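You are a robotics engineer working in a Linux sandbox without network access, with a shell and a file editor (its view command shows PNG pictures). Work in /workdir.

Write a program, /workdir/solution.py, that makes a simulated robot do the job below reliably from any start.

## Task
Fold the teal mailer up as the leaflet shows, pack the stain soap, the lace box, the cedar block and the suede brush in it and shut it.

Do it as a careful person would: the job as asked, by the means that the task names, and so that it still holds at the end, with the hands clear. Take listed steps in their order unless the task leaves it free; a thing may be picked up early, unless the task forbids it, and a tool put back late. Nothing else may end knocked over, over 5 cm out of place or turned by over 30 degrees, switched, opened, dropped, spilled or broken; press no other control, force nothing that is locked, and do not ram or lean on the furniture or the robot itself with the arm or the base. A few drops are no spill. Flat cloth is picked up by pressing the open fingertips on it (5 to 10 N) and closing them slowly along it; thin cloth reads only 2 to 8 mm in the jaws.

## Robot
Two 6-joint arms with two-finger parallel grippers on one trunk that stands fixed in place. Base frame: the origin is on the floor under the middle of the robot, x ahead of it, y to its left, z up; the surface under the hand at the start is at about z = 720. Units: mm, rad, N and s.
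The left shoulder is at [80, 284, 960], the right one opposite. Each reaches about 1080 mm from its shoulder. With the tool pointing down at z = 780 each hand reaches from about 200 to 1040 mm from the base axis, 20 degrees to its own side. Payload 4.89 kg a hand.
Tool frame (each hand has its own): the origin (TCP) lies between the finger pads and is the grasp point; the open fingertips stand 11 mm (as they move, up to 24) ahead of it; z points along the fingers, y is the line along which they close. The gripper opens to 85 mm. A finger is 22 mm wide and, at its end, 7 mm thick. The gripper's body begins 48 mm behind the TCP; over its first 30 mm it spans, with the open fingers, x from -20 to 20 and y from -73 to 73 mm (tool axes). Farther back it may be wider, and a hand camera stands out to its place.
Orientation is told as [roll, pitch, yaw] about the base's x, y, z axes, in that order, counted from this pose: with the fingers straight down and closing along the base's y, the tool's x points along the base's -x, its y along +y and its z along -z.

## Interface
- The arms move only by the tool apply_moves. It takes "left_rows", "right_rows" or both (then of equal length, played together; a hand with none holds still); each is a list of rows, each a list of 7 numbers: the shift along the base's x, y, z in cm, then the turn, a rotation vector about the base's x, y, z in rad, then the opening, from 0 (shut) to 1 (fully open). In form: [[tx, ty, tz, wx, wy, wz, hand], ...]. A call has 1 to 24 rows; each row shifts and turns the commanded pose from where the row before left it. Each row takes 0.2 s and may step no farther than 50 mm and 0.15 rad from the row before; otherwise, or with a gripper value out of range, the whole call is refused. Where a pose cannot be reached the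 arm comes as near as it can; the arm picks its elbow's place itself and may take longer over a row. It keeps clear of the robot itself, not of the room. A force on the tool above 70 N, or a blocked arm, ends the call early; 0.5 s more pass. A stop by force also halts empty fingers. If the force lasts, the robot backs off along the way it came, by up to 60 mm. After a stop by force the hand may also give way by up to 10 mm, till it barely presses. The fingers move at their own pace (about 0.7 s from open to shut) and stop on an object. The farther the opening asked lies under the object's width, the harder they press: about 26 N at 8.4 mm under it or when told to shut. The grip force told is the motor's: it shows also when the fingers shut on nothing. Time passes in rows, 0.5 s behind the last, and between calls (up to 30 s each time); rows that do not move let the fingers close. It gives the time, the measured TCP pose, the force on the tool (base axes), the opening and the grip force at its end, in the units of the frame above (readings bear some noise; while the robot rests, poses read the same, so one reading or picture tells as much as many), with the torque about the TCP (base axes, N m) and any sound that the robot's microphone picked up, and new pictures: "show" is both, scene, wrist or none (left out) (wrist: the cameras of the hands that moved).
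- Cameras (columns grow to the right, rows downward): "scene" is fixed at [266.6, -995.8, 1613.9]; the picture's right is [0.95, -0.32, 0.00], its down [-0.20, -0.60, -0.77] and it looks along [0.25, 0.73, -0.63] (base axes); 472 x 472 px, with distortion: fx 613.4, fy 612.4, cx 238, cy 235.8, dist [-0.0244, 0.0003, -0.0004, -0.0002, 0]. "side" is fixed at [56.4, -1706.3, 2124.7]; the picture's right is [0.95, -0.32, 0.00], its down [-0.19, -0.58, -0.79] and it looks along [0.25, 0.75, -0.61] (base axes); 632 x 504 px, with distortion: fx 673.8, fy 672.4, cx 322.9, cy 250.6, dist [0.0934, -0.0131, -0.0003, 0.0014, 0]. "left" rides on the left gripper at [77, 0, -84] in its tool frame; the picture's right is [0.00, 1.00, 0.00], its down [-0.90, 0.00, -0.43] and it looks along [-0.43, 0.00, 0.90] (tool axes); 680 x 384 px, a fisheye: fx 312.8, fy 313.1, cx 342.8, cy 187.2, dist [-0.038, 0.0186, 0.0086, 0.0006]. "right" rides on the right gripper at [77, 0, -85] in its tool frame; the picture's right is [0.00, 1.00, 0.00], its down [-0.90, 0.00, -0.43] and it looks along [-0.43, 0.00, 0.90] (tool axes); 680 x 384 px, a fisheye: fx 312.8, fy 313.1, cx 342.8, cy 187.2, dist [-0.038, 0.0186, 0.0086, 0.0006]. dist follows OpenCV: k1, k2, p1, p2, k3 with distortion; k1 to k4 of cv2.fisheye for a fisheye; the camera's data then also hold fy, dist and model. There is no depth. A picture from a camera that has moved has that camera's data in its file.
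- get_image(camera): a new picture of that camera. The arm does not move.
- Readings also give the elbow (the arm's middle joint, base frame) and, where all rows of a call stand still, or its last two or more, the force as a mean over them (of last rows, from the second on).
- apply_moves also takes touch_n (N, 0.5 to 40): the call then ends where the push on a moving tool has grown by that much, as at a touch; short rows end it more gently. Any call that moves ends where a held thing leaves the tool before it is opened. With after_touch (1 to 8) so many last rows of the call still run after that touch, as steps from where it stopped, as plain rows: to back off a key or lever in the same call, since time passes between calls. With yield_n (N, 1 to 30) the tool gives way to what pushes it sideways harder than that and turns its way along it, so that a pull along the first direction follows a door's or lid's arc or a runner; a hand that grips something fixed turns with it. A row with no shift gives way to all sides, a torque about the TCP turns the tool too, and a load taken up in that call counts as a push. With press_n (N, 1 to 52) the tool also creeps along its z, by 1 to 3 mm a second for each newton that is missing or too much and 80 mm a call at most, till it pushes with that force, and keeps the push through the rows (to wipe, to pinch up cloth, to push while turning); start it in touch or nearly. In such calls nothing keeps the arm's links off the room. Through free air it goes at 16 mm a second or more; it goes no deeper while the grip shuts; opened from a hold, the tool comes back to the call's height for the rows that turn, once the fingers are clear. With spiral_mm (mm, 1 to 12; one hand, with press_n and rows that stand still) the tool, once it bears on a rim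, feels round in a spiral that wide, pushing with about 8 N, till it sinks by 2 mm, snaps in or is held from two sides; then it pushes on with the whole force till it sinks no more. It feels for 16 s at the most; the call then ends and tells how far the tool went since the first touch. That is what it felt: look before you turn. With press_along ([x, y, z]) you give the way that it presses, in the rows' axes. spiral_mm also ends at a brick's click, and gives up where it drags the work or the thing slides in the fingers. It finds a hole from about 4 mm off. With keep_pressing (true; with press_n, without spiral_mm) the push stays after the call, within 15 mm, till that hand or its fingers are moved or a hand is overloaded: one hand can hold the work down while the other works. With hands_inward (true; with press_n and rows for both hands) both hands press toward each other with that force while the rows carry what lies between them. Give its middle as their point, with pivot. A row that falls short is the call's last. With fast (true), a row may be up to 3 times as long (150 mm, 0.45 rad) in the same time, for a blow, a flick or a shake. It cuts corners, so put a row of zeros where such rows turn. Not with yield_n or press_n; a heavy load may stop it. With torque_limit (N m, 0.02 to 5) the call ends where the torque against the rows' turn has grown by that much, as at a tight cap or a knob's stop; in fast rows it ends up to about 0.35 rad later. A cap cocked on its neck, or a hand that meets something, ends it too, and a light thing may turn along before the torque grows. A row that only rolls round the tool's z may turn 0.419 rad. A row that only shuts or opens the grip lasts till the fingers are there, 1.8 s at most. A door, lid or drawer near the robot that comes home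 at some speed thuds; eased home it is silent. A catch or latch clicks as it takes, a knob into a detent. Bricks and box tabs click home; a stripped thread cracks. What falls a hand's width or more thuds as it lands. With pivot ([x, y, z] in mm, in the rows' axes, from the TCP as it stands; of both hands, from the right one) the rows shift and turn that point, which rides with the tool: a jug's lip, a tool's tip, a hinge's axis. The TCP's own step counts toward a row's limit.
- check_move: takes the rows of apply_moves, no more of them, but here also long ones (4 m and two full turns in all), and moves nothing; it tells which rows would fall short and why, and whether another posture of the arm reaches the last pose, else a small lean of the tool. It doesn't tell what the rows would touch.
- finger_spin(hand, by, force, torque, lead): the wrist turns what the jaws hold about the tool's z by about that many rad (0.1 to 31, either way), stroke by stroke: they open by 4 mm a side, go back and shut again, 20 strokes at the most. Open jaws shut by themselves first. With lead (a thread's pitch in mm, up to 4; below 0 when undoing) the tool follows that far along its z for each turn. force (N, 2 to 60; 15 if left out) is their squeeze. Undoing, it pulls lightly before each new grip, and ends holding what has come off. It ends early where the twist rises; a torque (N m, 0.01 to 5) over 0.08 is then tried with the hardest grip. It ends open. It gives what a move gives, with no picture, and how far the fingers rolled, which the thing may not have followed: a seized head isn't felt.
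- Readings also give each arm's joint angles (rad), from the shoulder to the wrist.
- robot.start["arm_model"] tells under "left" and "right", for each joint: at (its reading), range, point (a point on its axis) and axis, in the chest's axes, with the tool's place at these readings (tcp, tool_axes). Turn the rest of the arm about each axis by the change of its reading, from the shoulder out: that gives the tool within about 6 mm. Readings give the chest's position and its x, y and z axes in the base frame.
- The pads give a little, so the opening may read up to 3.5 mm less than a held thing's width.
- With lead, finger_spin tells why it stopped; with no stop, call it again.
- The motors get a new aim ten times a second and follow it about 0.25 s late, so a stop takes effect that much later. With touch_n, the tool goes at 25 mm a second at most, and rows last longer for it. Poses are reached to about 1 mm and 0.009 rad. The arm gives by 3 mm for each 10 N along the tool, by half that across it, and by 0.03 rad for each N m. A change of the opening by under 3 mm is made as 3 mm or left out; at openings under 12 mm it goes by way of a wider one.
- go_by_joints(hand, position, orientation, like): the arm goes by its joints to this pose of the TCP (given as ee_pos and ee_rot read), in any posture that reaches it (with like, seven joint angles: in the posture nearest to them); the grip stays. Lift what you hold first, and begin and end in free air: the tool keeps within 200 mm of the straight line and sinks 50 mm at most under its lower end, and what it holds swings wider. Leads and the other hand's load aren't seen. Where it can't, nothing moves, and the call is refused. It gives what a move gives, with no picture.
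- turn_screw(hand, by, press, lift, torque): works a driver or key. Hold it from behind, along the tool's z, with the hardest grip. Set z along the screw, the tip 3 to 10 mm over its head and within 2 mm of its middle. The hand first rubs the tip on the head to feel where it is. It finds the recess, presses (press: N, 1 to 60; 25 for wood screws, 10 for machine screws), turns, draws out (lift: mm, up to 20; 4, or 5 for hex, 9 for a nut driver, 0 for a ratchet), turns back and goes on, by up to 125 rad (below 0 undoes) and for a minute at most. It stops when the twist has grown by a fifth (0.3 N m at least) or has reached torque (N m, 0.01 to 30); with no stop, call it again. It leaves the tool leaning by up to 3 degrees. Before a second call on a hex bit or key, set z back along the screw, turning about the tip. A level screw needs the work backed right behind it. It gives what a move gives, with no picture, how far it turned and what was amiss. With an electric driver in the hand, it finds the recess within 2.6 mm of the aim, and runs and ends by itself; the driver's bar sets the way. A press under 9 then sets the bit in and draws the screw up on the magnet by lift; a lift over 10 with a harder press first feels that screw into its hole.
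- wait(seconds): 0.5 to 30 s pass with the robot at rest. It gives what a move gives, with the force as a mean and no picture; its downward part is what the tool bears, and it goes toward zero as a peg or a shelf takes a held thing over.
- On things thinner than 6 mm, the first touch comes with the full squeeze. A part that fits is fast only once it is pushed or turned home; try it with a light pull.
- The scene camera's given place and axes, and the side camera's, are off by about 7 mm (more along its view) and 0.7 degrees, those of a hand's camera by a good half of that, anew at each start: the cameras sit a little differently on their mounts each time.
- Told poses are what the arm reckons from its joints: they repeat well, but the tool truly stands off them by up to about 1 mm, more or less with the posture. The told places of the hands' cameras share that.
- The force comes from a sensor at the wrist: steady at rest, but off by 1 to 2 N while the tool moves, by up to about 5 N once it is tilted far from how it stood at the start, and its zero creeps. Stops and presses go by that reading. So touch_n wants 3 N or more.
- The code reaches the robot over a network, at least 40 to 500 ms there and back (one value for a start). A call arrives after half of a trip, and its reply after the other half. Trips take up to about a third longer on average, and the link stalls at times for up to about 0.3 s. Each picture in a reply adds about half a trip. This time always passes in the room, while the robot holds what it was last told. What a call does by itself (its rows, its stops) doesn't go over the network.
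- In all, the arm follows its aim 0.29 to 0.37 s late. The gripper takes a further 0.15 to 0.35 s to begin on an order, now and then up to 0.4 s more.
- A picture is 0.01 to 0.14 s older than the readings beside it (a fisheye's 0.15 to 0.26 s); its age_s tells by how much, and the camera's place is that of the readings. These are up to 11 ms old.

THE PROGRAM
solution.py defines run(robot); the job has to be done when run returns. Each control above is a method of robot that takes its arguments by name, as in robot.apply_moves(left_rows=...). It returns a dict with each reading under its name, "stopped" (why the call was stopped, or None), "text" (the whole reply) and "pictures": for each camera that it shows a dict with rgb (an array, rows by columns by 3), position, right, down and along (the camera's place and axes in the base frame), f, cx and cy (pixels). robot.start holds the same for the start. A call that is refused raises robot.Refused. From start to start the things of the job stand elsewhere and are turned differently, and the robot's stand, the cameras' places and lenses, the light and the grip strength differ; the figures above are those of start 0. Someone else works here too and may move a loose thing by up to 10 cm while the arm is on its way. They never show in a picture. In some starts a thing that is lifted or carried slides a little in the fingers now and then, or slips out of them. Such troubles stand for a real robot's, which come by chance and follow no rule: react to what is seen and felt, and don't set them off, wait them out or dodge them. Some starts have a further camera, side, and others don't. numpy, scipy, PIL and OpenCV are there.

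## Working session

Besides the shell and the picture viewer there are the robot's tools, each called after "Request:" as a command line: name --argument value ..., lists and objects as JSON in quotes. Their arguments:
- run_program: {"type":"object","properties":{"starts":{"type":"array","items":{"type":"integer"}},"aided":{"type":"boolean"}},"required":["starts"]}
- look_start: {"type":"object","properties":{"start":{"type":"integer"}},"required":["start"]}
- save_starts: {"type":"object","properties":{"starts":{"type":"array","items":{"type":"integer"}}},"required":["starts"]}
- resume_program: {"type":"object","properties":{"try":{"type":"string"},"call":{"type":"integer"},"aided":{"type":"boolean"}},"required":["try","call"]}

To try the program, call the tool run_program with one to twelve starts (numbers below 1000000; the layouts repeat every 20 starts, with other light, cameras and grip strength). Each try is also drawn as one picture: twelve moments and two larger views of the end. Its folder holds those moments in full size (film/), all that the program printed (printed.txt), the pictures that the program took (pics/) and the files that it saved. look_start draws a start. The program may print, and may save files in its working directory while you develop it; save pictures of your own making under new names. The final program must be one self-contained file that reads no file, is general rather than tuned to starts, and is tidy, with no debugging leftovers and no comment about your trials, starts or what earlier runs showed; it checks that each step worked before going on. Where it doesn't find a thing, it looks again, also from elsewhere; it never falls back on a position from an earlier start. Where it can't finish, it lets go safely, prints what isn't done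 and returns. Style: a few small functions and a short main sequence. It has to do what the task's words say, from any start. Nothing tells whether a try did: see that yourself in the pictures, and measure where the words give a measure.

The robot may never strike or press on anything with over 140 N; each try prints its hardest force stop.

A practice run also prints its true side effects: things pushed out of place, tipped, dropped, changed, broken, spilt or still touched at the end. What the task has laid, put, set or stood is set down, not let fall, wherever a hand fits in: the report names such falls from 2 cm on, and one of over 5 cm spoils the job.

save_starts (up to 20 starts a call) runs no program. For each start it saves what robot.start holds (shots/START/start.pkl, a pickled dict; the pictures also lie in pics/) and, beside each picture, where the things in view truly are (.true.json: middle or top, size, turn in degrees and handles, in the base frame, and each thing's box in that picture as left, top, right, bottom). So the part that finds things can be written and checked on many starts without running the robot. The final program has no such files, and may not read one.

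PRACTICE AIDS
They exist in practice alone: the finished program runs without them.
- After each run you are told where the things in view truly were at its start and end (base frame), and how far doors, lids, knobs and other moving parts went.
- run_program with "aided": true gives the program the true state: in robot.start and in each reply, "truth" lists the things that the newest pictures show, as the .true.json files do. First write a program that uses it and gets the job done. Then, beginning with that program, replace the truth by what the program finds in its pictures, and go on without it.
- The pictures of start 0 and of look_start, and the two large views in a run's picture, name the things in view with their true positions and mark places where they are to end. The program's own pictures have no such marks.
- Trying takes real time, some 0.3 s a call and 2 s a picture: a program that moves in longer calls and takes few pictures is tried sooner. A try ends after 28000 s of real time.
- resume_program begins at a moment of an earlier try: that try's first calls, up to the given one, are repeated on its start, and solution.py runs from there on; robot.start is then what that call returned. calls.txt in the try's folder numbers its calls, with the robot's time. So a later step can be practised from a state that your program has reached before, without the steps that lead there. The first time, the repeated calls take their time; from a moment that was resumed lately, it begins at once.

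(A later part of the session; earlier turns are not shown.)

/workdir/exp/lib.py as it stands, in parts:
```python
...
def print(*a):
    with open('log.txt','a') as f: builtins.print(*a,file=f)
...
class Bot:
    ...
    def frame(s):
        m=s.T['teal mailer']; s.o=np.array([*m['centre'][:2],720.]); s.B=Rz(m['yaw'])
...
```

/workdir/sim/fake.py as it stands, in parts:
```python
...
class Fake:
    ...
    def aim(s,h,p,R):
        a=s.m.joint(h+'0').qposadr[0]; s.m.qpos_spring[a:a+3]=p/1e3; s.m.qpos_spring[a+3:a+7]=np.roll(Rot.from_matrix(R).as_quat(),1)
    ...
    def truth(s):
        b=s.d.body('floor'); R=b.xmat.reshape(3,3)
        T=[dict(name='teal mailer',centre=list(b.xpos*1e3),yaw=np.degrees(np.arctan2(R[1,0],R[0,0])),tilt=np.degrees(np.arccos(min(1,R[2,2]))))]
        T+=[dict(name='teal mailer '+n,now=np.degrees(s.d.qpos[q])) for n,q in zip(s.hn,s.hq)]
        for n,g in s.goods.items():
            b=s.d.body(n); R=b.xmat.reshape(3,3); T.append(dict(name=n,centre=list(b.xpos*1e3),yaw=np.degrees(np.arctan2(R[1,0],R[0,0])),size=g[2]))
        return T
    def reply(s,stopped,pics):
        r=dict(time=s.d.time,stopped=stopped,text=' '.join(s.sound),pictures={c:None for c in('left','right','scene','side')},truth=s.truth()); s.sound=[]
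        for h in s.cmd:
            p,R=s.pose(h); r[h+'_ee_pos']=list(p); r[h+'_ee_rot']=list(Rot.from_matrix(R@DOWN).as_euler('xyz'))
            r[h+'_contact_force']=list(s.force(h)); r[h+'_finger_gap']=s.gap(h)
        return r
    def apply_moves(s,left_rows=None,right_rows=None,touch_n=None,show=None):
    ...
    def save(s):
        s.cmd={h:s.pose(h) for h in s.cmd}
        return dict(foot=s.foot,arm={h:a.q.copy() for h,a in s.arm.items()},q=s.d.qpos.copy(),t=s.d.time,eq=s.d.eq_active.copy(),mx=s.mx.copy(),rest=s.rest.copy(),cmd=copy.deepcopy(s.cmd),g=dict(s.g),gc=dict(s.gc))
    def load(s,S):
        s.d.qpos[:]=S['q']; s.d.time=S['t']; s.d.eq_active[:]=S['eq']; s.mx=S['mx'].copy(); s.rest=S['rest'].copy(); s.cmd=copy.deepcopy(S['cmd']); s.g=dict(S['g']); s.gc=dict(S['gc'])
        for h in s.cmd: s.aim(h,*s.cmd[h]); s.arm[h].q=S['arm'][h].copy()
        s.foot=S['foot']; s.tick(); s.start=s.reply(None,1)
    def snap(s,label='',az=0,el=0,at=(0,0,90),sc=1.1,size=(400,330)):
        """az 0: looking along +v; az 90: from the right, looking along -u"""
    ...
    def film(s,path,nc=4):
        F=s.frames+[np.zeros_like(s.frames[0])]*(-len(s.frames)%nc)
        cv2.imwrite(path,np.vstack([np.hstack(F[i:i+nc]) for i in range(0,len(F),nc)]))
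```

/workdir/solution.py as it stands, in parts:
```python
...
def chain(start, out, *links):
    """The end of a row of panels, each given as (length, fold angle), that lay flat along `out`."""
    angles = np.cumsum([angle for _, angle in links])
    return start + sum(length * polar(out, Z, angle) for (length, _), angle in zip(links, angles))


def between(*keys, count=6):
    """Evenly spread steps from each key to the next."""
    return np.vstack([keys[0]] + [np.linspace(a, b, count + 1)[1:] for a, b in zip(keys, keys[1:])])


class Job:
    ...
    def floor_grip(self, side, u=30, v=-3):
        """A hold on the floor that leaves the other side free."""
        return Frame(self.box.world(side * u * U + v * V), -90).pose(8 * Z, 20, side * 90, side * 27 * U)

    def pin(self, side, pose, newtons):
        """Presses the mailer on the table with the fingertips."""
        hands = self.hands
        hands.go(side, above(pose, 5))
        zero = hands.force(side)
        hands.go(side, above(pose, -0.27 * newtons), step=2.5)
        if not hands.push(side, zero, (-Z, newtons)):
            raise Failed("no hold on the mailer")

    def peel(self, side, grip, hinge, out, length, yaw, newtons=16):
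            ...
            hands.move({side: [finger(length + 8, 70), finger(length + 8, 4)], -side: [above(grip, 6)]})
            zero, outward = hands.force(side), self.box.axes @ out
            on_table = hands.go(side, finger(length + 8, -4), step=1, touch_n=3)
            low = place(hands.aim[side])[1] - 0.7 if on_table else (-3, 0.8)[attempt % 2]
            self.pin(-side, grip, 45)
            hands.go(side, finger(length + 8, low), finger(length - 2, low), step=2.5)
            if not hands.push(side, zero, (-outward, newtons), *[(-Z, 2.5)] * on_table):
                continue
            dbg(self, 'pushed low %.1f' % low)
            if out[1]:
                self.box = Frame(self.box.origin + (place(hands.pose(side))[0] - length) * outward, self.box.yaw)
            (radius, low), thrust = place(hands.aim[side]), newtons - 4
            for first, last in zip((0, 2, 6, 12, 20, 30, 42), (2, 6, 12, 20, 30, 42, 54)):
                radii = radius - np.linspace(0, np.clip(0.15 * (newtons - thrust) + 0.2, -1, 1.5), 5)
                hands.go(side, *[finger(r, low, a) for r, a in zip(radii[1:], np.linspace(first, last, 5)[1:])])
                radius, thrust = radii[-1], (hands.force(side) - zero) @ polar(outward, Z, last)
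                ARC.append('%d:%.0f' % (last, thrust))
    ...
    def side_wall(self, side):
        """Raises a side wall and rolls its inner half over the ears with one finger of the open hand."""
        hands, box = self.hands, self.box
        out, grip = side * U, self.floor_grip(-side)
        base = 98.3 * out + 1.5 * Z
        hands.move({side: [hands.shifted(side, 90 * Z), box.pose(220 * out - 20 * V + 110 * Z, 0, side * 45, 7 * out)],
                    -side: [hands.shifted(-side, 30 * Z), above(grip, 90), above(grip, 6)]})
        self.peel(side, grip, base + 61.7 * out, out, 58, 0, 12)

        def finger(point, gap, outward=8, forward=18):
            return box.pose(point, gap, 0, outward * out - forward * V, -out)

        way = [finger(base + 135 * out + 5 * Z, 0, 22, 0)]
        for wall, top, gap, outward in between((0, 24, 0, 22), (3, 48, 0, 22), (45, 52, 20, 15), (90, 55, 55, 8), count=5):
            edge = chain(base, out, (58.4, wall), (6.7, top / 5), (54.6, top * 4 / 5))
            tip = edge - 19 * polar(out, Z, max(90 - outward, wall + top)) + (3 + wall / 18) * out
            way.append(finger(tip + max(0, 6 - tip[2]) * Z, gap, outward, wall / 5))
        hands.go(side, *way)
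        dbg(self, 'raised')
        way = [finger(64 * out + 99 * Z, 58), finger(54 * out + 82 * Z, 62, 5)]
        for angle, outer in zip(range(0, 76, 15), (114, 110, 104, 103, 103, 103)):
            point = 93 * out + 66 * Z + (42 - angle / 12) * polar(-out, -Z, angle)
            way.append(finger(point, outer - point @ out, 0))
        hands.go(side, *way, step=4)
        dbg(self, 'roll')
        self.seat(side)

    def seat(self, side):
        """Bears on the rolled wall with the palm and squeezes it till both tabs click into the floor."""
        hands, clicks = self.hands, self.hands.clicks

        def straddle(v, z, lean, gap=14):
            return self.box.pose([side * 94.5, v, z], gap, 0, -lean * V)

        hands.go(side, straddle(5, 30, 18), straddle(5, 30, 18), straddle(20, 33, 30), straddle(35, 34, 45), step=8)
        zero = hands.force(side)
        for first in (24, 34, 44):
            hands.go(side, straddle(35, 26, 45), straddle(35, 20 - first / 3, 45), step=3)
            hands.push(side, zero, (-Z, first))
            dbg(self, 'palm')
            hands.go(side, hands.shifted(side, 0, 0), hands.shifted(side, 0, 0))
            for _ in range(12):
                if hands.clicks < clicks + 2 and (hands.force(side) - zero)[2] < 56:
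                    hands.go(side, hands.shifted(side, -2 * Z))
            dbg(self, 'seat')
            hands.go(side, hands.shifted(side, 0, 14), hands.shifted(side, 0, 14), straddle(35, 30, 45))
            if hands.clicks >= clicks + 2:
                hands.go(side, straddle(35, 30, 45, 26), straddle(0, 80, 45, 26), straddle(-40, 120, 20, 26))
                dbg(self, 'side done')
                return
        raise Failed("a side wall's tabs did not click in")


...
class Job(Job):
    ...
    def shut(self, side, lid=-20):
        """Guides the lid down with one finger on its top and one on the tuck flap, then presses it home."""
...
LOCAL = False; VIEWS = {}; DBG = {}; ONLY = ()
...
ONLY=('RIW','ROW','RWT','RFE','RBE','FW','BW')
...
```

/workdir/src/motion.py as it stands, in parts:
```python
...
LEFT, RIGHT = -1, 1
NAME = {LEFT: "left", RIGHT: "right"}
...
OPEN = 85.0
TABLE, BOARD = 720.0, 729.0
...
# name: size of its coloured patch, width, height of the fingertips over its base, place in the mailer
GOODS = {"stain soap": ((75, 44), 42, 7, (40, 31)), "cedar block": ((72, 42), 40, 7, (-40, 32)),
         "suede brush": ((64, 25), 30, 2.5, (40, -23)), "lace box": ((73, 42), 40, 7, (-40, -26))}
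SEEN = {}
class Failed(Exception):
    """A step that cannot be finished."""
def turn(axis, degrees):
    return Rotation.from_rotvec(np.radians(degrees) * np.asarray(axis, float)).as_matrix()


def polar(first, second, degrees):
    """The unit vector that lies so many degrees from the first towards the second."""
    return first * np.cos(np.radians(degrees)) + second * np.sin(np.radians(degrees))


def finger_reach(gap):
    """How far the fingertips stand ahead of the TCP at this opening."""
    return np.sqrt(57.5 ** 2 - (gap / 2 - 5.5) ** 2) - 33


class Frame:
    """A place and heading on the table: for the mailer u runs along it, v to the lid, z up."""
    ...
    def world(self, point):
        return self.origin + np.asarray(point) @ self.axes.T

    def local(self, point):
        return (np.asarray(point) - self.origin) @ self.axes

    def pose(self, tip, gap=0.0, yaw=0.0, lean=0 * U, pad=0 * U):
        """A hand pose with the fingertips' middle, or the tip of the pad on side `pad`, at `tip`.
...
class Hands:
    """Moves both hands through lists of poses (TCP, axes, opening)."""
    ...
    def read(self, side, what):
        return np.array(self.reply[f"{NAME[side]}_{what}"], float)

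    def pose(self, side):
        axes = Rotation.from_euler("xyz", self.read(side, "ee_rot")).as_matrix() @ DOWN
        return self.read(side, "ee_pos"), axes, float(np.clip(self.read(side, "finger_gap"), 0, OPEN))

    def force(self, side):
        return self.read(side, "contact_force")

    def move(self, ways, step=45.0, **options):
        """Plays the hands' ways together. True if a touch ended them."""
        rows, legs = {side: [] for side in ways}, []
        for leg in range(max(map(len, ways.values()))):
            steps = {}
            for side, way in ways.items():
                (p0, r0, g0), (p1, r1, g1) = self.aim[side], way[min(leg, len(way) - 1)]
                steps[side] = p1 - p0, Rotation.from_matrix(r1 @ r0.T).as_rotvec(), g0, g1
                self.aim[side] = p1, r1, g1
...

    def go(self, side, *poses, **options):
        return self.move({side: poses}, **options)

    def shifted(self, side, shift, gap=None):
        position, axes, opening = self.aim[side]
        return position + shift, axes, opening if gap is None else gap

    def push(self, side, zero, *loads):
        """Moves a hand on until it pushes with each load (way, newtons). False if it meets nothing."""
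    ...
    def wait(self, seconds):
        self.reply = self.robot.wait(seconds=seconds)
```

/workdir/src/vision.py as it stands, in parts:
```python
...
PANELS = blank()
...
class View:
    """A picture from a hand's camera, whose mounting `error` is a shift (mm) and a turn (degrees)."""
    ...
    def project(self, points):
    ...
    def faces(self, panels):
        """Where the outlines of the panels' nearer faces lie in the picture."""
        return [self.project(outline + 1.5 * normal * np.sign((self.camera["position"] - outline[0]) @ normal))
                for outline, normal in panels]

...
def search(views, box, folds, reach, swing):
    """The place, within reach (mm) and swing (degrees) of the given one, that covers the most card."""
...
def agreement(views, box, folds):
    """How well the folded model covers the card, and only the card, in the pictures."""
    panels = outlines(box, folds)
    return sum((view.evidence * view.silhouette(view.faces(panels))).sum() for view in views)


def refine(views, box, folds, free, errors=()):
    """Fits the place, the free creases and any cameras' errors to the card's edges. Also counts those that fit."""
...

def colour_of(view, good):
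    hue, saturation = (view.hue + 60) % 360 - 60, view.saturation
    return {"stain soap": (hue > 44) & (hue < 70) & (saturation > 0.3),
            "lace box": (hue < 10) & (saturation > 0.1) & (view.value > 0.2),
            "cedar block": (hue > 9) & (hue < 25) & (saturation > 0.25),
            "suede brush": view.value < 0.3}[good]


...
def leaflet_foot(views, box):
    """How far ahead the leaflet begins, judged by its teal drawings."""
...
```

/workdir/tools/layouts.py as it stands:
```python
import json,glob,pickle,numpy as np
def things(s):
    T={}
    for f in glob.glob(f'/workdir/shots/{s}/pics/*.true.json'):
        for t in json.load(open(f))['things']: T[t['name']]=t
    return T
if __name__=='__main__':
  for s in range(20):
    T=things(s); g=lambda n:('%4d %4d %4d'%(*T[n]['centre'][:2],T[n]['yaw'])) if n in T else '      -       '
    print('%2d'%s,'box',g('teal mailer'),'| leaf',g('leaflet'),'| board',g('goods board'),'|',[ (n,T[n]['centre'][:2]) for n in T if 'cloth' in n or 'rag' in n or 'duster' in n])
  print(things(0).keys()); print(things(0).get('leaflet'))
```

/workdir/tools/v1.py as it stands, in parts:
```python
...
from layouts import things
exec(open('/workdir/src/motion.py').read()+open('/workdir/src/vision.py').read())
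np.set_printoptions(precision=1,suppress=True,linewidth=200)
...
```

```bash
cd /workdir && for n in motion job lid vision dev; do cp src/$n.py src/${n}_v2.py; done
python3 - <<'E'
import re
s=open('/workdir/src/motion.py').read()
a=s.index('    def move(self'); b=s.index('    def go(self')
new='''    def rows(self, ways, step):
        """Cuts the ways into rows, and tells which leg each row belongs to."""
        rows, legs = {side: [] for side in ways}, []
        for leg in range(max(map(len, ways.values()))):
            steps = {}
            for side, way in ways.items():
                (p0, r0, g0), (p1, r1, g1) = self.aim[side], way[min(leg, len(way) - 1)]
                steps[side] = p1 - p0, Rotation.from_matrix(r1 @ r0.T).as_rotvec(), g0, g1
                self.aim[side] = p1, r1, g1
            count = 1 + int(max(max(np.linalg.norm(d) / step, np.linalg.norm(w) / 0.145)
                                for d, w, _, _ in steps.values()))
            legs += [leg] * count
            for side, (d, w, g0, g1) in steps.items():
                rows[side] += [[*(d / count / 10).tolist(), *(w / count).tolist(), float(g / OPEN)]
                               for g in np.linspace(g0, g1, count + 1)[1:]]
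        return rows, legs

    def move(self, ways, step=45.0, **options):
        """Plays the hands' ways together. True if a touch ended them."""
        rows, legs = self.rows(ways, step)
        for first in range(0, len(legs), 24):
            part = {NAME[side] + "_rows": rows[side][first:first + 24] for side in ways}
            self.reply = self.robot.apply_moves(**part, **options)
            self.clicks += self.reply["text"].count("click")
            note(self.reply)
            why = self.reply["stopped"]
            if any(float(mm) > 10 for mm in re.findall(r"short by ([\\d.]+) mm", self.reply["text"])):
                why = "a place is out of reach"
            if why:
                self.take_stock({side: part.get(NAME[side] + "_rows", [[self.aim[side][2] / OPEN]])[-1][-1] for side in NAME}, ways)
                if "as was asked" in why:
                    return True
                if "left the tool" not in why:
                    raise Failed(why)
                leg = legs[first + int(re.search(r"row (\\d+)", why).group(1)) - 1]
                return self.move({side: way[min(leg, len(way) - 1):] for side, way in ways.items()}, step, **options)
        return False

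'''
new=new.replace('''                self.take_stock({side: part.get(NAME[side] + "_rows", [[self.aim[side][2] / OPEN]])[-1][-1] for side in NAME}, ways)
''','''                self.recover(ways)
''')
new+='''    def recover(self, moving):
        """A stop makes both hands aim where they are: the one that held still takes up its push again."""
        wanted, self.aim = self.aim, {side: (*self.pose(side)[:2], self.aim[side][2]) for side in NAME}
        for side in NAME:
            if side not in moving and np.linalg.norm(wanted[side][0] - self.aim[side][0]) > 2.5:
                self.go(side, wanted[side], step=4)

'''
s=s[:a]+new+s[b:]
s=s.replace('''GOODS = {"stain soap": ((75, 44), 42, 7, (40, 31)), "cedar block": ((72, 42), 40, 7, (-40, 32)),
         "suede brush": ((64, 25), 30, 2.5, (40, -23)), "lace box": ((73, 42), 40, 7, (-40, -26))}''',
'''GOODS = {"stain soap": ((75, 44), 42, 6, (41, 31)), "lace box": ((73, 42), 40, 6, (-41, 32)),
         "cedar block": ((72, 42), 40, 6, (-41, -26)), "suede brush": ((64, 25), 30, 2, (41, -23))}''')
open('/workdir/src/motion.py','w').write(s)
E
cat > src/job.py <<'E'


def above(pose, height):
    return pose[0] + height * Z, pose[1], pose[2]


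def chain(start, out, *links):
    """The end of a row of panels, each given as (length, fold angle), that lay flat along `out`."""
    angles = np.cumsum([angle for _, angle in links])
    return start + sum(length * polar(out, Z, angle) for (length, _), angle in zip(links, angles))


def between(*keys, count=6):
    """Evenly spread steps from each key to the next."""
    return np.vstack([keys[0]] + [np.linspace(a, b, count + 1)[1:] for a, b in zip(keys, keys[1:])])


class Bench:
    """The hands, their cameras, and what is known of the mailer and the goods."""

    def __init__(self, robot):
        self.hands, self.attempt = Hands(robot), 0
        self.errors = {side: np.zeros(6) for side in NAME}
        self.box, self.folds, self.goods = None, dict.fromkeys(PANELS, 0), {}

    def view(self, side):
        return View(self.hands.robot.get_image(camera=NAME[side])["pictures"][NAME[side]], self.errors[side])

    def withdraw(self):
        """Lets go and draws each hand that is low back along its fingers."""
        ways = {}
        for side in NAME:
            (position, axes, asked), gap = self.hands.aim[side], self.hands.pose(side)[2]
            if position[2] < TABLE + 130:
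                gap = min(OPEN, gap + 12) if gap > asked + 2.5 else asked
                ways[side] = [(position, axes, gap)] * 2 + [(position - 70 * axes[:, 2] + 15 * Z, axes, gap)]
        if ways:
            self.hands.move(ways)

    def lookouts(self, shift=0 * U):
        """Pictures of the mailer from both sides."""
        x, y, _ = self.box.world(85 * V) - 85 * U
        stand = Frame([max(x, 400), y, TABLE], -90)
        self.withdraw()
        self.hands.move({side: [stand.pose(side * 170 * U - 70 * V + 260 * Z + shift, OPEN, side * 65, side * 10 * U)]
                         for side in NAME})
        return [self.view(side) for side in NAME]

    def overlook(self, x, y, height):
        """Pictures of the table from high above."""
        self.hands.move({side: [Frame([x, 0, TABLE], -90).pose([side * y, 0, height], OPEN)] for side in NAME})
        return [self.view(side) for side in NAME]

    def survey(self):
        """Finds the flat mailer, the goods and the leaflet, and gauges the cameras on the mailer."""
        views = []
        for place in (430, 230, 420), (540, 260, 380), (380, 170, 480):
            views += self.overlook(*place)
            box = search(views, Frame([500, -70, TABLE], -90), self.folds, 280, 180)
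            self.box, _, fit = refine(views, box, self.folds, [])
            self.goods = {good: find_good(views, good, np.array([560, 300, BOARD + 17]), 400) for good in GOODS}
            told(self, 'survey', views, fit)
            if fit > 80 and all(self.goods.values()):
                break
        else:
            raise Failed("the mailer and the goods are not all to be seen")
        near = self.lookouts() + self.lookouts(70 * V - 40 * Z)
        box, _, fit = refine(near, search(near, self.box, self.folds, 120, 30), self.folds, [])
        unmoved = np.linalg.norm(box.origin - self.box.origin) < 12
        self.box, _, fit = refine(near + views * int(unmoved), box, self.folds, [], list(self.errors.values()))
        told(self, 'gauged', near, fit)
        return leaflet_foot(views + near, self.box), min(good.origin[1] for good in self.goods.values())

    def look(self, *unsure):
        """Finds the mailer anew, and the angles of the creases that are in doubt."""
        views = []
        for shift in 0 * U, 60 * V + 50 * Z, -40 * V + 90 * Z:
            views += self.lookouts(shift)
            box, folds, fit = locate(views, self.box, self.folds, unsure)
            if fit > 50:
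                self.box, self.folds = box, folds
                told(self, 'look', views, fit)
                return
        raise Failed("the mailer is not to be seen")

    def fold(self, action, expected, *arguments):
        """Does a step until the creases are seen to stand at about the expected angles."""
        for self.attempt in range(5):
            before, worked = self.box.origin, False
            try:
                action(*arguments)
                self.folds.update(expected)
                worked = True
            except Failed as trouble:
                print(f"{action.__name__}: {trouble}")
                dbg(self, 'FAILED ' + str(trouble)[:70])
            self.look(*expected)
            if worked and all(self.folds[crease] > angle - 20 for crease, angle in expected.items()):
                return
        raise Failed(f"the step '{action.__name__.replace('_', ' ')}' does not work")


class Tray(Bench):
    """The steps that fold the flat mailer into an open tray."""

    def floor_grip(self, side, u=30, v=-3):
        """A hold on the floor that leaves the other side free."""
        return Frame(self.box.world(side * u * U + v * V), -90).pose(8 * Z, 20, side * 90, side * 27 * U)

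    def pin(self, side, pose, newtons):
        """Presses the mailer on the table with the fingertips."""
        hands = self.hands
        hands.go(side, above(pose, 5))
        zero = hands.force(side)
        hands.go(side, above(pose, -0.27 * newtons), step=2.5)
        if not hands.push(side, zero, (-Z, newtons)):
            raise Failed("no hold on the mailer")

    def peel(self, side, grip, hinge, out, length, start, newtons=16):
        """Butts the shut fingers against the edge of a panel, `start` degrees off the table, and lifts it by friction."""
        hands, box = self.hands, self.box
        outward, start = box.axes @ out, start * (start > 6)

        def finger(reach, height, angle=0):
            tip = hinge * [1, 1, 0] + height * Z + (12 if out[1] else 8) * out + reach * polar(out, Z, angle)
            return box.pose(tip, 0, 0, -2 * out)

        def place(pose):
            return (pose[0] - finger(0, 0)[0]) @ np.c_[outward, Z]

        hands.move({side: [finger(length + 8, 90), finger(length + 8, 4)], -side: [above(grip, 90), above(grip, 6)]})
        zero, edge = hands.force(side), length * np.cos(np.radians(start))
        on_table = hands.go(side, finger(length + 8, -4), step=1, touch_n=3)
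        low = place(hands.aim[side])[1] - 0.7 if on_table else (-3, 0.8)[self.attempt % 2]
        self.pin(-side, grip, 45)
        hands.go(side, finger(length + 8, low), finger(edge - 2, low), step=2.5)
        hands.push(side, zero, (-outward, newtons), *[(-Z, 2.5)] * on_table)
        dbg(self, 'pushed low %.1f' % low)
        if (hands.force(side) - zero) @ outward < newtons / 2:
            raise Failed("the fingers missed the panel's edge")
        if out[1]:
            self.box = Frame(box.origin + (place(hands.pose(side))[0] - edge) * outward, box.yaw)
        reach, low = place(hands.aim[side])
        radius, low = reach / np.cos(np.radians(start)), low - reach * np.tan(np.radians(start))
        feed = 1.0
        for angles in start + np.array([1, 2.5, 5, 8, 12, 16, 20, 24]), np.linspace(start + 28, 55, 7):
            radii = radius - feed * np.linspace(0.4, 1, len(angles))
            hands.go(side, *[finger(r, low, angle) for r, angle in zip(radii, angles)])
            thrust = (hands.force(side) - zero) @ polar(outward, Z, angles[-1])
            ARC.append('%d:%.0f' % (angles[-1], thrust))
            if thrust < 2:
                raise Failed("the panel slipped off the fingers")
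            radius, feed = radii[-1], np.clip(0.2 * (newtons - thrust) + 0.3, -1, 2)
        hands.go(side, finger(length + 3, 0, 48), finger(length + 14, 0, 30), step=15)
        dbg(self, 'peeled')

    def crease(self, side, way, inward):
        """Pushes a wall over as far as it goes and lets the crease set."""
        hands, zero = self.hands, self.hands.force(side)
        hands.go(side, *way)
        over = self.box.axes @ polar(inward, -Z, 47)
        for _ in range(3):
            if (zero - hands.force(side)) @ over < 6.5:
                hands.go(side, hands.shifted(side, 2 * over))
        dbg(self, 'over')
        hands.wait(10)

    def free_hand(self):
        """The hand on whose side the front wall lies, else the left."""
        return RIGHT if np.cos(np.radians(self.box.yaw)) > 0.57 else LEFT

    def front_wall(self):
        hands, side = self.hands, self.free_hand()
        hinge, grip = np.array([side * 21, -61.5, 1.5]), self.floor_grip(-side, -10, 38)

        def finger(point, angle):
            return self.box.pose(point - 11 * V, 0, 0, -min(15, angle / 6) * V)

        if self.folds["front"] < 22:
            self.peel(side, grip, hinge, -V, 57.5, self.folds["front"])
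        else:
            hands.move({side: [finger(hinge - 65 * V + 90 * Z, 0)], -side: [above(grip, 90), above(grip, 6)]})
            self.pin(-side, grip, 45)
        hands.go(side, finger(hinge - 65 * V + 4 * Z, 0))
        self.crease(side, [finger(chain(hinge, -V, (54, a)) - 18 * Z, a) for a in range(25, 86, 10)]
                    + [finger(chain(hinge, -V, (44, a), (3, -90)), a) for a in range(95, 136, 10)], V)
        hands.go(side, *[finger(chain(hinge, -V, (47, a), (3, -90)), a) for a in (120, 100, 80, 60)],
                 finger(hinge - 30 * V + 90 * Z, 0))

    def slide_to(self, x, y):
        """Takes the mailer by its front wall and slides it to a place, with its lid pointing ahead."""
        for _ in range(4):
            shift, swing = [x, y, TABLE] - self.box.origin, (90 - self.box.yaw) % 360 - 180
            if np.linalg.norm(shift) < 15 and abs(swing) < 5:
                return
            side, yaw = self.free_hand(), 90 if swing > 20 else -90
            frames = [Frame(self.box.origin + part * shift, self.box.yaw + turned * swing)
                      for part, turned in between((0, 0), (0.6, 0.15), (1, 1), count=3)]

            def pinch(frame, gap):
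                return frame.pose(-62 * V + 28 * Z, gap, yaw)

            self.hands.go(side, above(pinch(self.box, 50), 90), pinch(self.box, 50), *[pinch(self.box, 0)] * 2)
            self.hands.go(side, *[pinch(frame, 0) for frame in frames], step=20)
            self.box = frames[-1]
            self.hands.go(side, *[pinch(self.box, 40)] * 2, above(pinch(self.box, 40), 70))
            self.look()
        raise Failed("the mailer cannot be slid into place")

    def lift_lid(self):
        """Peels the tuck flap off the table and lifts lid and back wall by it."""
        hands, hinge = self.hands, np.array([0, 61.5, 1.5])

        def finger(point, lean=10):
            return self.box.pose(point + 11 * V, 0, 0, lean * V + 10 * U)

        if self.folds["tuck"] < 20:
            self.peel(RIGHT, self.floor_grip(LEFT, 0), hinge + 177.8 * V, V, 50.7, self.folds["tuck"])
            hands.go(LEFT, hands.shifted(LEFT, 90 * Z))
        else:
            hands.go(RIGHT, finger(hinge + 231 * V + 150 * Z))
        grip = self.flap_grip()
        hands.move({LEFT: [above(grip, 80), above(grip, 6)], RIGHT: [finger(hinge + 231 * V + 4 * Z)]})
        self.pin(LEFT, grip, 35)
        way = []
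        for wall, lid, tuck in between((0, 0, 28), (4, 4, 36), (30, 8, 32), (70, 10, 30), (112, 10, 30), count=4):
            edge = chain(hinge, V, (58.2, wall), (119.6, lid), (50.7, tuck))
            way.append(finger(edge - 20 * polar(V, Z, max(90, wall + lid + tuck)), min(25, 10 + wall / 4)))
        hands.go(RIGHT, *way, step=20)
        hands.wait(2)
        dbg(self, 'raised')
        hands.go(RIGHT, finger(hinge - 90 * V + 265 * Z, 20))

    def flap_grip(self):
        """A hold on the flat left side wall, out of the lid's way."""
        return self.box.pose(-178 * U + 7 * Z, OPEN, -90, -22 * U)

    def back_wall(self):
        hands, box, hinge = self.hands, self.box, np.array([20, 61.5, 1.5])

        def finger(point, lean):
            return box.pose(point + 7 * V, 0, 90, lean * V + 10 * U)

        grip = self.flap_grip()
        hands.move({LEFT: [above(grip, 80), above(grip, 6)], RIGHT: [finger(hinge + 215 * V - 20 * U + 255 * Z, 8)]})
        self.pin(LEFT, grip, 35)
        hands.go(RIGHT, finger(hinge + 215 * V - 20 * U + 100 * Z, 8), finger(hinge + 100 * V + 45 * Z, 50))
        way = [finger(chain(hinge, V, (46, a), (4, -90)) - 5 * V + 3 * Z, 50) for a in range(34, 139, 8)]
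        self.crease(RIGHT, way, -V)
        hands.go(RIGHT, *way[:2:-2], finger(hinge + 80 * V + 40 * U + 70 * Z, 45),
                 box.pose(200 * U + 100 * V + 120 * Z, 0, 90, 20 * U))

    def ears(self, side):
        """Turns both ears of a side inwards, then sets the walls that they pressed back upright."""
        hands, box = self.hands, self.box
        out, grip = side * U, self.floor_grip(-side)
        hands.move({side: [box.pose(190 * out - 40 * V + 90 * Z, 0, side * 90, 40 * out)],
                    -side: [above(grip, 90), above(grip, 6)]})
        self.pin(-side, grip, 20)
        for inward in V, -V:
            def finger(angle, radius=40):
                face = polar(out, inward, angle - 90)
                clear = 8 * abs(face @ U) + 7 * abs(face @ V) + 1
                tip = 95 * out - 65 * inward + radius * polar(out, inward, angle) + clear * face
                return box.pose(tip + (11 + 9 * np.sin(np.radians(angle))) * Z, 0, side * 90,
                                40 * out + 28 * max(0, face @ inward) * inward)

            way = [finger(a) for a in range(-15, 166, 15)]
            hands.go(side, finger(20, 85), finger(-10, 85), *way)
            hands.wait(2)
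            hands.go(side, *way[-2:5:-2], finger(55, 60))
        back = (165, 40, 60), (165, 130, 125), (118, 130, 125), *[(118, 66, 130)] * 2, (118, 100, 130), (165, 100, 125)
        front = (165, -105, 60), (80, -100, 42), *[(80, -70, 42)] * 2, (80, -95, 42), (150, -95, 70)
        hands.go(side, *[box.pose([side * u, v, z], 0, side * 90, 55 * out) for u, v, z in back + front])

    def side_wall(self, side):
        """Raises a side wall and rolls its inner half over the ears with one finger of the open hand."""
        hands, box = self.hands, self.box
        out, grip = side * U, self.floor_grip(-side)
        base = 98.3 * out + 1.5 * Z

        def finger(point, gap, outward, forward=45):
            return box.pose(point + 33 * V + forward / 12 * Z, gap, 0, outward * out - forward * V, -out)

        lifted = sum(self.folds[side, part] for part in ("outer", "top", "inner"))
        if lifted < 22:
            self.peel(side, grip, base + 61.7 * out, out, 58, lifted, 12)
        else:
            hands.move({side: [finger(base + 135 * out + 90 * Z, 0, 10, 0)], -side: [above(grip, 90), above(grip, 6)]})
            self.pin(-side, grip, 45)
        way = [finger(base + 135 * out + 7 * Z, 0, 38, 0)]
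        for wall, top, gap, outward in between((0, 24, 0, 38), (3, 48, 0, 30), (45, 52, 20, 15), (90, 55, 55, 8), count=5):
            edge = chain(base, out, (58.4, wall), (6.7, top / 5), (54.6, top * 4 / 5))
            tip = edge - 19 * polar(out, Z, max(90 - outward, wall + top)) + (3 + wall / 18) * out
            way.append(finger(tip + max(0, 7 - tip[2]) * Z, gap, outward, wall / 2))
        hands.go(side, *way)
        dbg(self, 'raised')
        way = [finger(64 * out + 99 * Z, 58, 8), finger(54 * out + 82 * Z, 62, 5)]
        for angle, outer in zip(range(0, 76, 15), (114, 110, 104, 103, 103, 103)):
            point = 93 * out + 66 * Z + (42 - angle / 12) * polar(-out, -Z, angle)
            way.append(finger(point, outer - point @ out, 0))
        hands.go(side, *way, step=4)
        dbg(self, 'roll')
        self.latch(side)
        self.folds.update({(side, "outer"): 90, (side, "top"): 85, (side, "inner"): 95})

    def latch(self, side):
        """Bears on the rolled wall with the palm and squeezes it till both tabs click into the floor."""
        hands, clicks = self.hands, self.hands.clicks

        def straddle(z, gap=14, v=33):
            return self.box.pose([side * 94.5, v, z], gap, 0, -45 * V)

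        hands.go(side, *[straddle(34)] * 2, step=8)
        zero = hands.force(side)
        for newtons in 24, 34, 44:
            hands.go(side, straddle(26), straddle(20 - newtons / 3), step=3)
            hands.push(side, zero, (-Z, newtons))
            dbg(self, 'palm')
            hands.go(side, *[hands.shifted(side, 0, 0)] * 2)
            for _ in range(12):
                if hands.clicks < clicks + 2 and (hands.force(side) - zero)[2] < 56:
                    hands.go(side, hands.shifted(side, -2 * Z))
            dbg(self, 'seat')
            hands.go(side, *[hands.shifted(side, 0, 14)] * 2, straddle(30))
            if hands.clicks >= clicks + 2:
                hands.go(side, straddle(30, 26), straddle(80, 26, 0))
                return
        raise Failed("the tabs did not click in")
E
cat > src/lid.py <<'E'


LID_HINGE = np.array([0, 62.5, 59.7])


def lid_axes(angle):
    """Along the lid and towards its inside, with the lid tipped so far forward from upright."""
    return polar(Z, -V, angle), polar(Z, -V, angle + 90)


class Job(Tray):
    """The steps that ready the lid, fill the tray and shut it."""

    def lid_angle(self):
        return self.folds["back"] + self.folds["lid"] - 90

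    def hold_wall(self, side, *other_way):
        """Presses on a side wall's top, outside the lid's path, while the other hand gets ready."""
        grip = self.box.pose([side * 103, -28, 60], 36, side * 90, side * 20 * U)
        self.hands.move({side: [above(grip, 60), above(grip, 6)], -side: other_way})
        self.pin(side, grip, 35)

    def wing(self, side):
        hands, box, out = self.hands, self.box, side * U
        along, inside = lid_axes(self.lid_angle())
        hinge = LID_HINGE + 87 * out + 30 * along

        def finger(angle, radius=31):
            face = polar(out, inside, angle - 90)
            clear = 7 * abs(face @ U) + 7 * abs(face @ V) + 1
            return box.pose(hinge + radius * polar(out, inside, angle) + clear * face, 0, side * 90,
                            55 * out + 12 * max(0, face @ inside) * inside)

        self.hold_wall(-side, above(finger(40, 100), 40))
        way = [finger(a) for a in np.linspace(-30, 174, 15)]
        hands.go(side, finger(-20, 80), *way)
        dbg(self, 'wing')
        hands.wait(3)
        hands.go(side, *way[-2:6:-2], finger(60, 60), finger(50, 100))

    def tuck_flap(self):
        """Pinches the tuck flap and turns it over while leaning the lid back."""
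        hands, box, lid, tuck = self.hands, self.box, self.lid_angle(), self.folds["tuck"]

        def pinch(lid, tuck, gap=0, radius=16):
            along = lid_axes(lid + tuck)[0]
            tip = LID_HINGE + 119.6 * lid_axes(lid)[0] + radius * along
            position, axes, _ = box.pose(tip, gap, -90, -(lid + tuck) * V)
            swing = turn(box.axes @ np.cross(U, along), 25)
            return box.world(tip) + swing @ (position - box.world(tip)), swing @ axes, gap

        self.hold_wall(RIGHT, above(hands.aim[LEFT], 50), pinch(lid - 3, tuck, OPEN, 90))
        hands.go(LEFT, pinch(lid - 3, tuck, OPEN), pinch(lid - 3, tuck), *[pinch(lid, tuck)] * 2)
        dbg(self, 'tuck pinched')
        hands.go(LEFT, *[pinch(*key) for key in between((lid, tuck), (-20, 75), (-42, 115))], step=15)
        hands.wait(5)
        hands.go(LEFT, *[pinch(*key) for key in between((-42, 115), (-22, 68))], *[pinch(-22, 68, 30)] * 2,
                 pinch(-22, 68, 30, 80), step=15)
        self.folds["lid"] = -18

    def hover(self, good):
        """Brings the open left hand over a good, following it if it has moved."""
        hands, place = self.hands, self.goods[good]
        for height in 150, 70, 45, 45, 45:
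            hands.go(LEFT, place.pose((height - 17) * Z, GOODS[good][1] + 22, -90))
            seen = find_good([self.view(LEFT)], good, place.origin, 140)
            told_good(self, good, seen, height)
            if not seen:
                raise Failed(f"the {good} is not where it was")
            moved, place = np.linalg.norm(seen.origin - place.origin), seen
            self.goods[good] = place
            if height < 50 and moved < 5:
                return place
        raise Failed(f"the {good} does not lie still")

    def pick(self, good):
        """Grips a good by its long sides. Gives the height of the surface that it lay on."""
        hands, (_, width, clearance, _) = self.hands, GOODS[good]
        place = self.hover(good)
        hands.go(LEFT, place.pose(8 * Z, width + 22, -90))
        hands.go(LEFT, place.pose(-30 * Z, width + 22, -90), step=2, touch_n=4)
        position, axes, gap = hands.aim[LEFT]
        surface = position[2] - finger_reach(gap)
        dbg(self, 'surface %.1f' % surface)
        if surface > BOARD + 6:
            raise Failed(f"there is no room for the fingers beside the {good}")
        position = np.array([*position[:2], surface + clearance + finger_reach(width)])
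        hands.go(LEFT, (position, axes, gap), *[(position, axes, width - 7)] * 4)
        hands.go(LEFT, hands.shifted(LEFT, 25 * Z))
        dbg(self, 'lifted')

    def holds(self, good):
        return self.hands.pose(LEFT)[2] > GOODS[good][1] - 5

    def set_down(self, good, pose, depth):
        """Lowers the held good from a pose until it bears, and opens."""
        hands = self.hands
        hands.go(LEFT, pose)
        touched = hands.go(LEFT, above(pose, -depth), step=1, touch_n=3)
        dbg(self, 'down %d' % touched)
        hands.go(LEFT, *[hands.shifted(LEFT, Z, GOODS[good][1] + 6)] * 4)

    def deliver(self, good):
        """Carries the held good over the left wall and sets it down in its place."""
        hands, box, (_, width, clearance, (u, v)) = self.hands, self.box, GOODS[good]
        lean = -20 if v > 0 else 12

        def place(z, gap, slid=0):
            up = polar(Z, V, lean)
            base = np.array([u - slid, v - z * (v > 0) / 4, 3 + z + width / 2 * abs(up[1])])
            return *box.pose(base + clearance * up, width, -90, lean * V)[:2], gap

        def way(gap):
            return [box.pose(tip, gap, -90) for tip in ([-175, -40, 45], [-150, -40, 85], [u, -30, 85])]

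        hands.go(LEFT, way(width - 7)[0], step=30)
        if not self.holds(good):
            raise Failed(f"the {good} slipped out of the fingers")
        held = find_good([self.view(LEFT)], good, box.world([-175, -40, 62 - clearance]), 70)
        slid = np.clip(box.local(held.origin)[0] + 175, -12, 12) if held else 0
        dbg(self, 'slid %s' % (held and (box.local(held.origin) + [175, 40, 0]).round(1)))
        hands.go(LEFT, *way(width - 7)[1:], place(45, width - 7, slid), step=30)
        self.set_down(good, place(14, width - 7, slid), 17)
        hands.go(LEFT, place(45, width + 6, slid), way(width + 6)[2])

    def packed(self, good):
        """Looks into the mailer for a good."""
        for shift in 0, 50, -50:
            self.hands.go(LEFT, self.box.pose([shift + 30, -40, 140], OPEN, -90, -10 * V))
            seen = find_good([self.view(LEFT)], good, self.box.world(20 * Z), 110)
            told_good(self, good, seen, 0)
            if seen:
                return all(abs(self.box.local(seen.origin)[:2]) < [62, 48])
        return False

    def seek(self, good):
        """Searches the table for a good that has gone astray."""
        for x, y in (430, 230), (540, 330), (380, 120):
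            seen = find_good(self.overlook(x, max(y, 170), 380), good, np.array([560, 200, BOARD + 13]), 400)
            if seen:
                self.goods[good] = seen
                return
        raise Failed(f"the {good} is not to be seen")

    def pack(self, good):
        for _ in range(5):
            try:
                self.hands.go(LEFT, self.box.pose([-200, -60, 170], OPEN, -90))
                self.pick(good)
                self.deliver(good)
            except Failed as trouble:
                print(f"pack: {trouble}")
                dbg(self, 'FAILED ' + str(trouble)[:70])
                self.withdraw()
                self.hands.go(LEFT, self.box.pose([-200, -60, 170], OPEN, -90))
            if self.packed(good):
                return
            self.look()
            self.seek(good)
            self.look()
        raise Failed(f"the {good} cannot be packed")

    def shut_lid(self):
        """Guides the lid down with one finger on its top and one on the tuck flap, then presses it home."""
        hands, box, start = self.hands, self.box, self.lid_angle()

        def behind(lid, lean):
            edge = LID_HINGE + 119.6 * lid_axes(lid)[0] - 15 * U
            return box.pose(edge + 2 * V - 24 * lid_axes(max(lid, -lean))[0], OPEN, -90, lean * V, V)

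        def corner(lid, tuck, front):
            along, inside = lid_axes(lid)
            down, within = lid_axes(lid + tuck)
            edge = LID_HINGE + 119.6 * along - 15 * U
            rear, fore = edge - 35 * along - 1.5 * inside, edge + front * down - 1.5 * within
            across = rear - fore
            return box.pose((rear + fore) / 2, np.linalg.norm(across), -90, -np.degrees(np.arctan2(across[2], across[1])) * V)

        def top(z):
            return box.pose([-15, -35, z], 50, -90, pad=V)

        self.hold_wall(RIGHT, above(hands.aim[LEFT], 50), above(behind(start, 5), 130))
        hands.go(LEFT, above(behind(start - 10, 5), 70), behind(start - 10, 5),
                 *[behind(a, np.interp(a, (-20, 10, 38), (5, 12, 22))) for a in np.linspace(start, 38, 9)],
                 corner(48, 40, 40), step=20)
        dbg(self, 'lid 48')
        keys = (49, 60, 39), (50, 80, 38), (52, 100, 34), *[(a, 118, 28) for a in (55, 60, 65, 70)], (75, 110, 22)
        hands.go(LEFT, *[corner(*key) for key in keys], top(88), top(88), top(66), step=5)
        hands.push(LEFT, hands.force(LEFT), (-Z, 15))
        dbg(self, 'home')
        hands.go(LEFT, top(160))
        self.folds["tuck"] = 90


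def run(robot):
    job = Job(robot)
    try:
        leaflet, goods = job.survey()
        y = min(goods - 370, -80)
        job.fold(job.front_wall, {"front": 80})
        job.slide_to(min(leaflet - 345, 540), y)
        job.fold(job.lift_lid, {"back": 42, "tuck": 23})
        job.fold(job.back_wall, {"back": 80})
        job.slide_to(np.clip(leaflet - 230, 470, 540), y)
        for side in RIGHT, LEFT:
            job.fold(job.ears, {(side, "front ear"): 89, (side, "back ear"): 89}, side)
        for side in LEFT, RIGHT:
            job.fold(job.side_wall, {(side, "outer"): 90, (side, "inner"): 95}, side)
        for side in RIGHT, LEFT:
            job.fold(job.wing, {(side, "wing"): 94}, side)
        job.fold(job.tuck_flap, {"tuck": 66})
        for good in GOODS:
            job.pack(good)
        job.look()
        job.fold(job.shut_lid, {"lid": 92})
        print("The mailer is folded, packed and shut.")
    except (Failed, robot.Refused) as trouble:
        print(f"Not finished: {trouble}.")
        job.withdraw()
E
python3 - <<'E'
s=open('/workdir/src/vision.py').read()
a=s.index('def colour_of')
s=s[:a]+'''def locate(views, box, folds, unsure):
    """The mailer's place and folds that fit the pictures best, starting from what is believed."""
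    def likeliest(place, guess, crease):
        angles = guess[crease] + np.arange(-120, 121, 10)
        angles = angles[(angles > (-40 if crease == "lid" else -5)) & (angles < 115)]
        return max(angles, key=lambda a: agreement(views, place, {**guess, crease: a}) - 4 * abs(a - guess[crease]))

    fits, free = [], [*{"front", "back", "lid", "tuck", *unsure}]
    for place in box, search(views, box, folds, 120, 30):
        guess = dict(folds)
        for crease in unsure:
            guess[crease] = likeliest(place, guess, crease)
        fits.append(refine(views, place, guess, free))
    return max(fits, key=lambda fit: fit[2])


'''+s[a:]
open('/workdir/src/vision.py','w').write(s)
E
cat > src/dev.py <<'E'


import builtins, json as _json
np.set_printoptions(precision=1, suppress=True, linewidth=200)
TRUTH = {}; ARC = []; LOCAL = False; VIEWS = {}; DBG = {}; ONLY = (); LOOKS = []; PICS = []
def log(*a):
    if LOCAL: builtins.print(*a)
    else:
        with open('log.txt', 'a') as f: builtins.print(*a, file=f)
def short(k):
    k = k.replace('teal mailer ', '')
    return ''.join(w[0] for w in k.split()).upper() if k != 'lid' else 'LID'
KEYS = {'FW': 'front', 'BW': 'back', 'LID': 'lid', 'TF': 'tuck'}
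for _s, _c in ((-1, 'L'), (1, 'R')):
    KEYS.update({_c + a: (_s, b) for a, b in (('FE', 'front ear'), ('BE', 'back ear'), ('LW', 'wing'), ('OW', 'outer'), ('WT', 'top'), ('IW', 'inner'))})
FRESH = {}
def _view(self, side):
    r = self.hands.robot.get_image(camera=NAME[side]); T = {t['name']: t for t in r.get('truth') or []}
    FRESH.update(T); TRUTH.update(T); v = View(r['pictures'][NAME[side]], self.errors[side]); v.side = side
    return v
Bench.view = _view
def dbg(job, tag, cams=()):
    h = job.hands; T = {t['name']: t for t in h.reply.get('truth') or []} if LOCAL else {}
    if not LOCAL:
        for c in cams or DBG.get(tag.split()[0], ()):
            T.update({t['name']: t for t in h.robot.get_image(camera=c).get('truth') or []})
    TRUTH.update(T); b = job.box; s = '  %-10s t=%.0f' % (tag, h.reply['time'])
    for side in NAME:
        p, R, g = h.pose(side); s += ' |%s %s F%s g%.0f' % (NAME[side][0], b.local(p + R[:, 2] * finger_reach(g)).round().astype(int), (h.force(side) @ b.axes).round().astype(int), g)
    if 'teal mailer' in T:
        m = T['teal mailer']; s += ' |box %s %.1f' % (b.local(m['centre'])[:2], (m['yaw'] - b.yaw + 180) % 360 - 180)
    s += ' ' + ' '.join('%s=%.0f' % (short(k), t['now']) for k, t in sorted(T.items()) if 'now' in t and abs(t['now']) > 1 and short(k) in ONLY)
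    if 'click' in h.reply['text']: s += ' CLICK'
    log(s, *ARC); ARC.clear()
    if LOCAL:
        h.robot.tag = tag
        for v in VIEWS.get(tag, ()): h.robot.snap(tag, *v)
def keep(job, tag, views, **more):
    if LOCAL: return
    import pickle
    pics = [dict(v.camera, rgb=cv2.imencode('.png', v.camera['rgb'])[1], side=v.side) for v in views]
    n = len(LOOKS); LOOKS.append(tag)
    pickle.dump(dict(tag=tag, pics=pics, errors=job.errors, truth=dict(FRESH), box=(job.box.origin, job.box.yaw), folds=job.folds, t=job.hands.reply['time'], **more), open('look%03d.pkl' % n, 'wb'))
PRIOR = {}
_locate = locate
def locate(views, box, folds, unsure):
    PRIOR.update(prior=(box.origin, box.yaw, dict(folds), unsure)); return _locate(views, box, folds, unsure)
def told(job, tag, views, fit):
    b = job.box; h = job.hands; s = '%s#%d t=%.0f n=%d at %s %.0f' % (tag, len(LOOKS), h.reply['time'], fit, b.origin[:2].round().astype(int), b.yaw)
    if 'teal mailer' in FRESH:
        m = FRESH['teal mailer']; s += ' err %s %.1f' % (b.local(m['centre'])[:2], (m['yaw'] - b.yaw + 180) % 360 - 180)
    if tag == 'look':
        s += ' moved %s' % (b.local(PRIOR['prior'][0])[:2] * -1).round().astype(int)
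        true = {KEYS[short(k)]: t['now'] for k, t in FRESH.items() if 'now' in t and short(k) in KEYS}
        for c, k in KEYS.items():
            if k in PRIOR['prior'][3] or k in true and abs(true[k] - job.folds[k]) > 5: s += ' %s=%.0f/%s' % (c, job.folds[k], '%.0f' % true[k] if k in true else '?')
    if tag == 'survey': s += ' ' + ' '.join('%s%s' % (g[:2], f and g in FRESH and (f.origin - FRESH[g]['centre'])[:2].round().astype(int)) for g, f in job.goods.items())
    if tag == 'gauged': s += ' cams %s %s foot %.0f/%s' % (job.errors[-1], job.errors[1], leaflet_foot(views, b), TRUTH['leaflet']['centre'][0] - 96 if 'leaflet' in TRUTH else '?')
    drift = max(np.linalg.norm(h.pose(k)[0] - h.aim[k][0]) for k in NAME)
    if drift > 2: s += ' DRIFT %.1f' % drift
    log(s); keep(job, tag, views, **PRIOR); FRESH.clear()
LAST = []
_find = find_good
def find_good(views, good, centre, half):
    LAST[:] = views, centre, half; return _find(views, good, centre, half)
def told_good(job, good, seen, height):
    s = '  %s#%d h=%d ' % (good[:5], len(LOOKS), height)
    if seen:
        s += 'mis %.0f at %s %.0f' % (SEEN[good], job.box.local(seen.origin)[:2].round().astype(int), (seen.yaw - job.box.yaw + 90) % 180 - 90)
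        if good in FRESH: s += ' err %s %.0f z%.0f' % ((seen.origin - FRESH[good]['centre'])[:2], (seen.yaw - FRESH[good]['yaw'] + 90) % 180 - 90, FRESH[good]['centre'][2])
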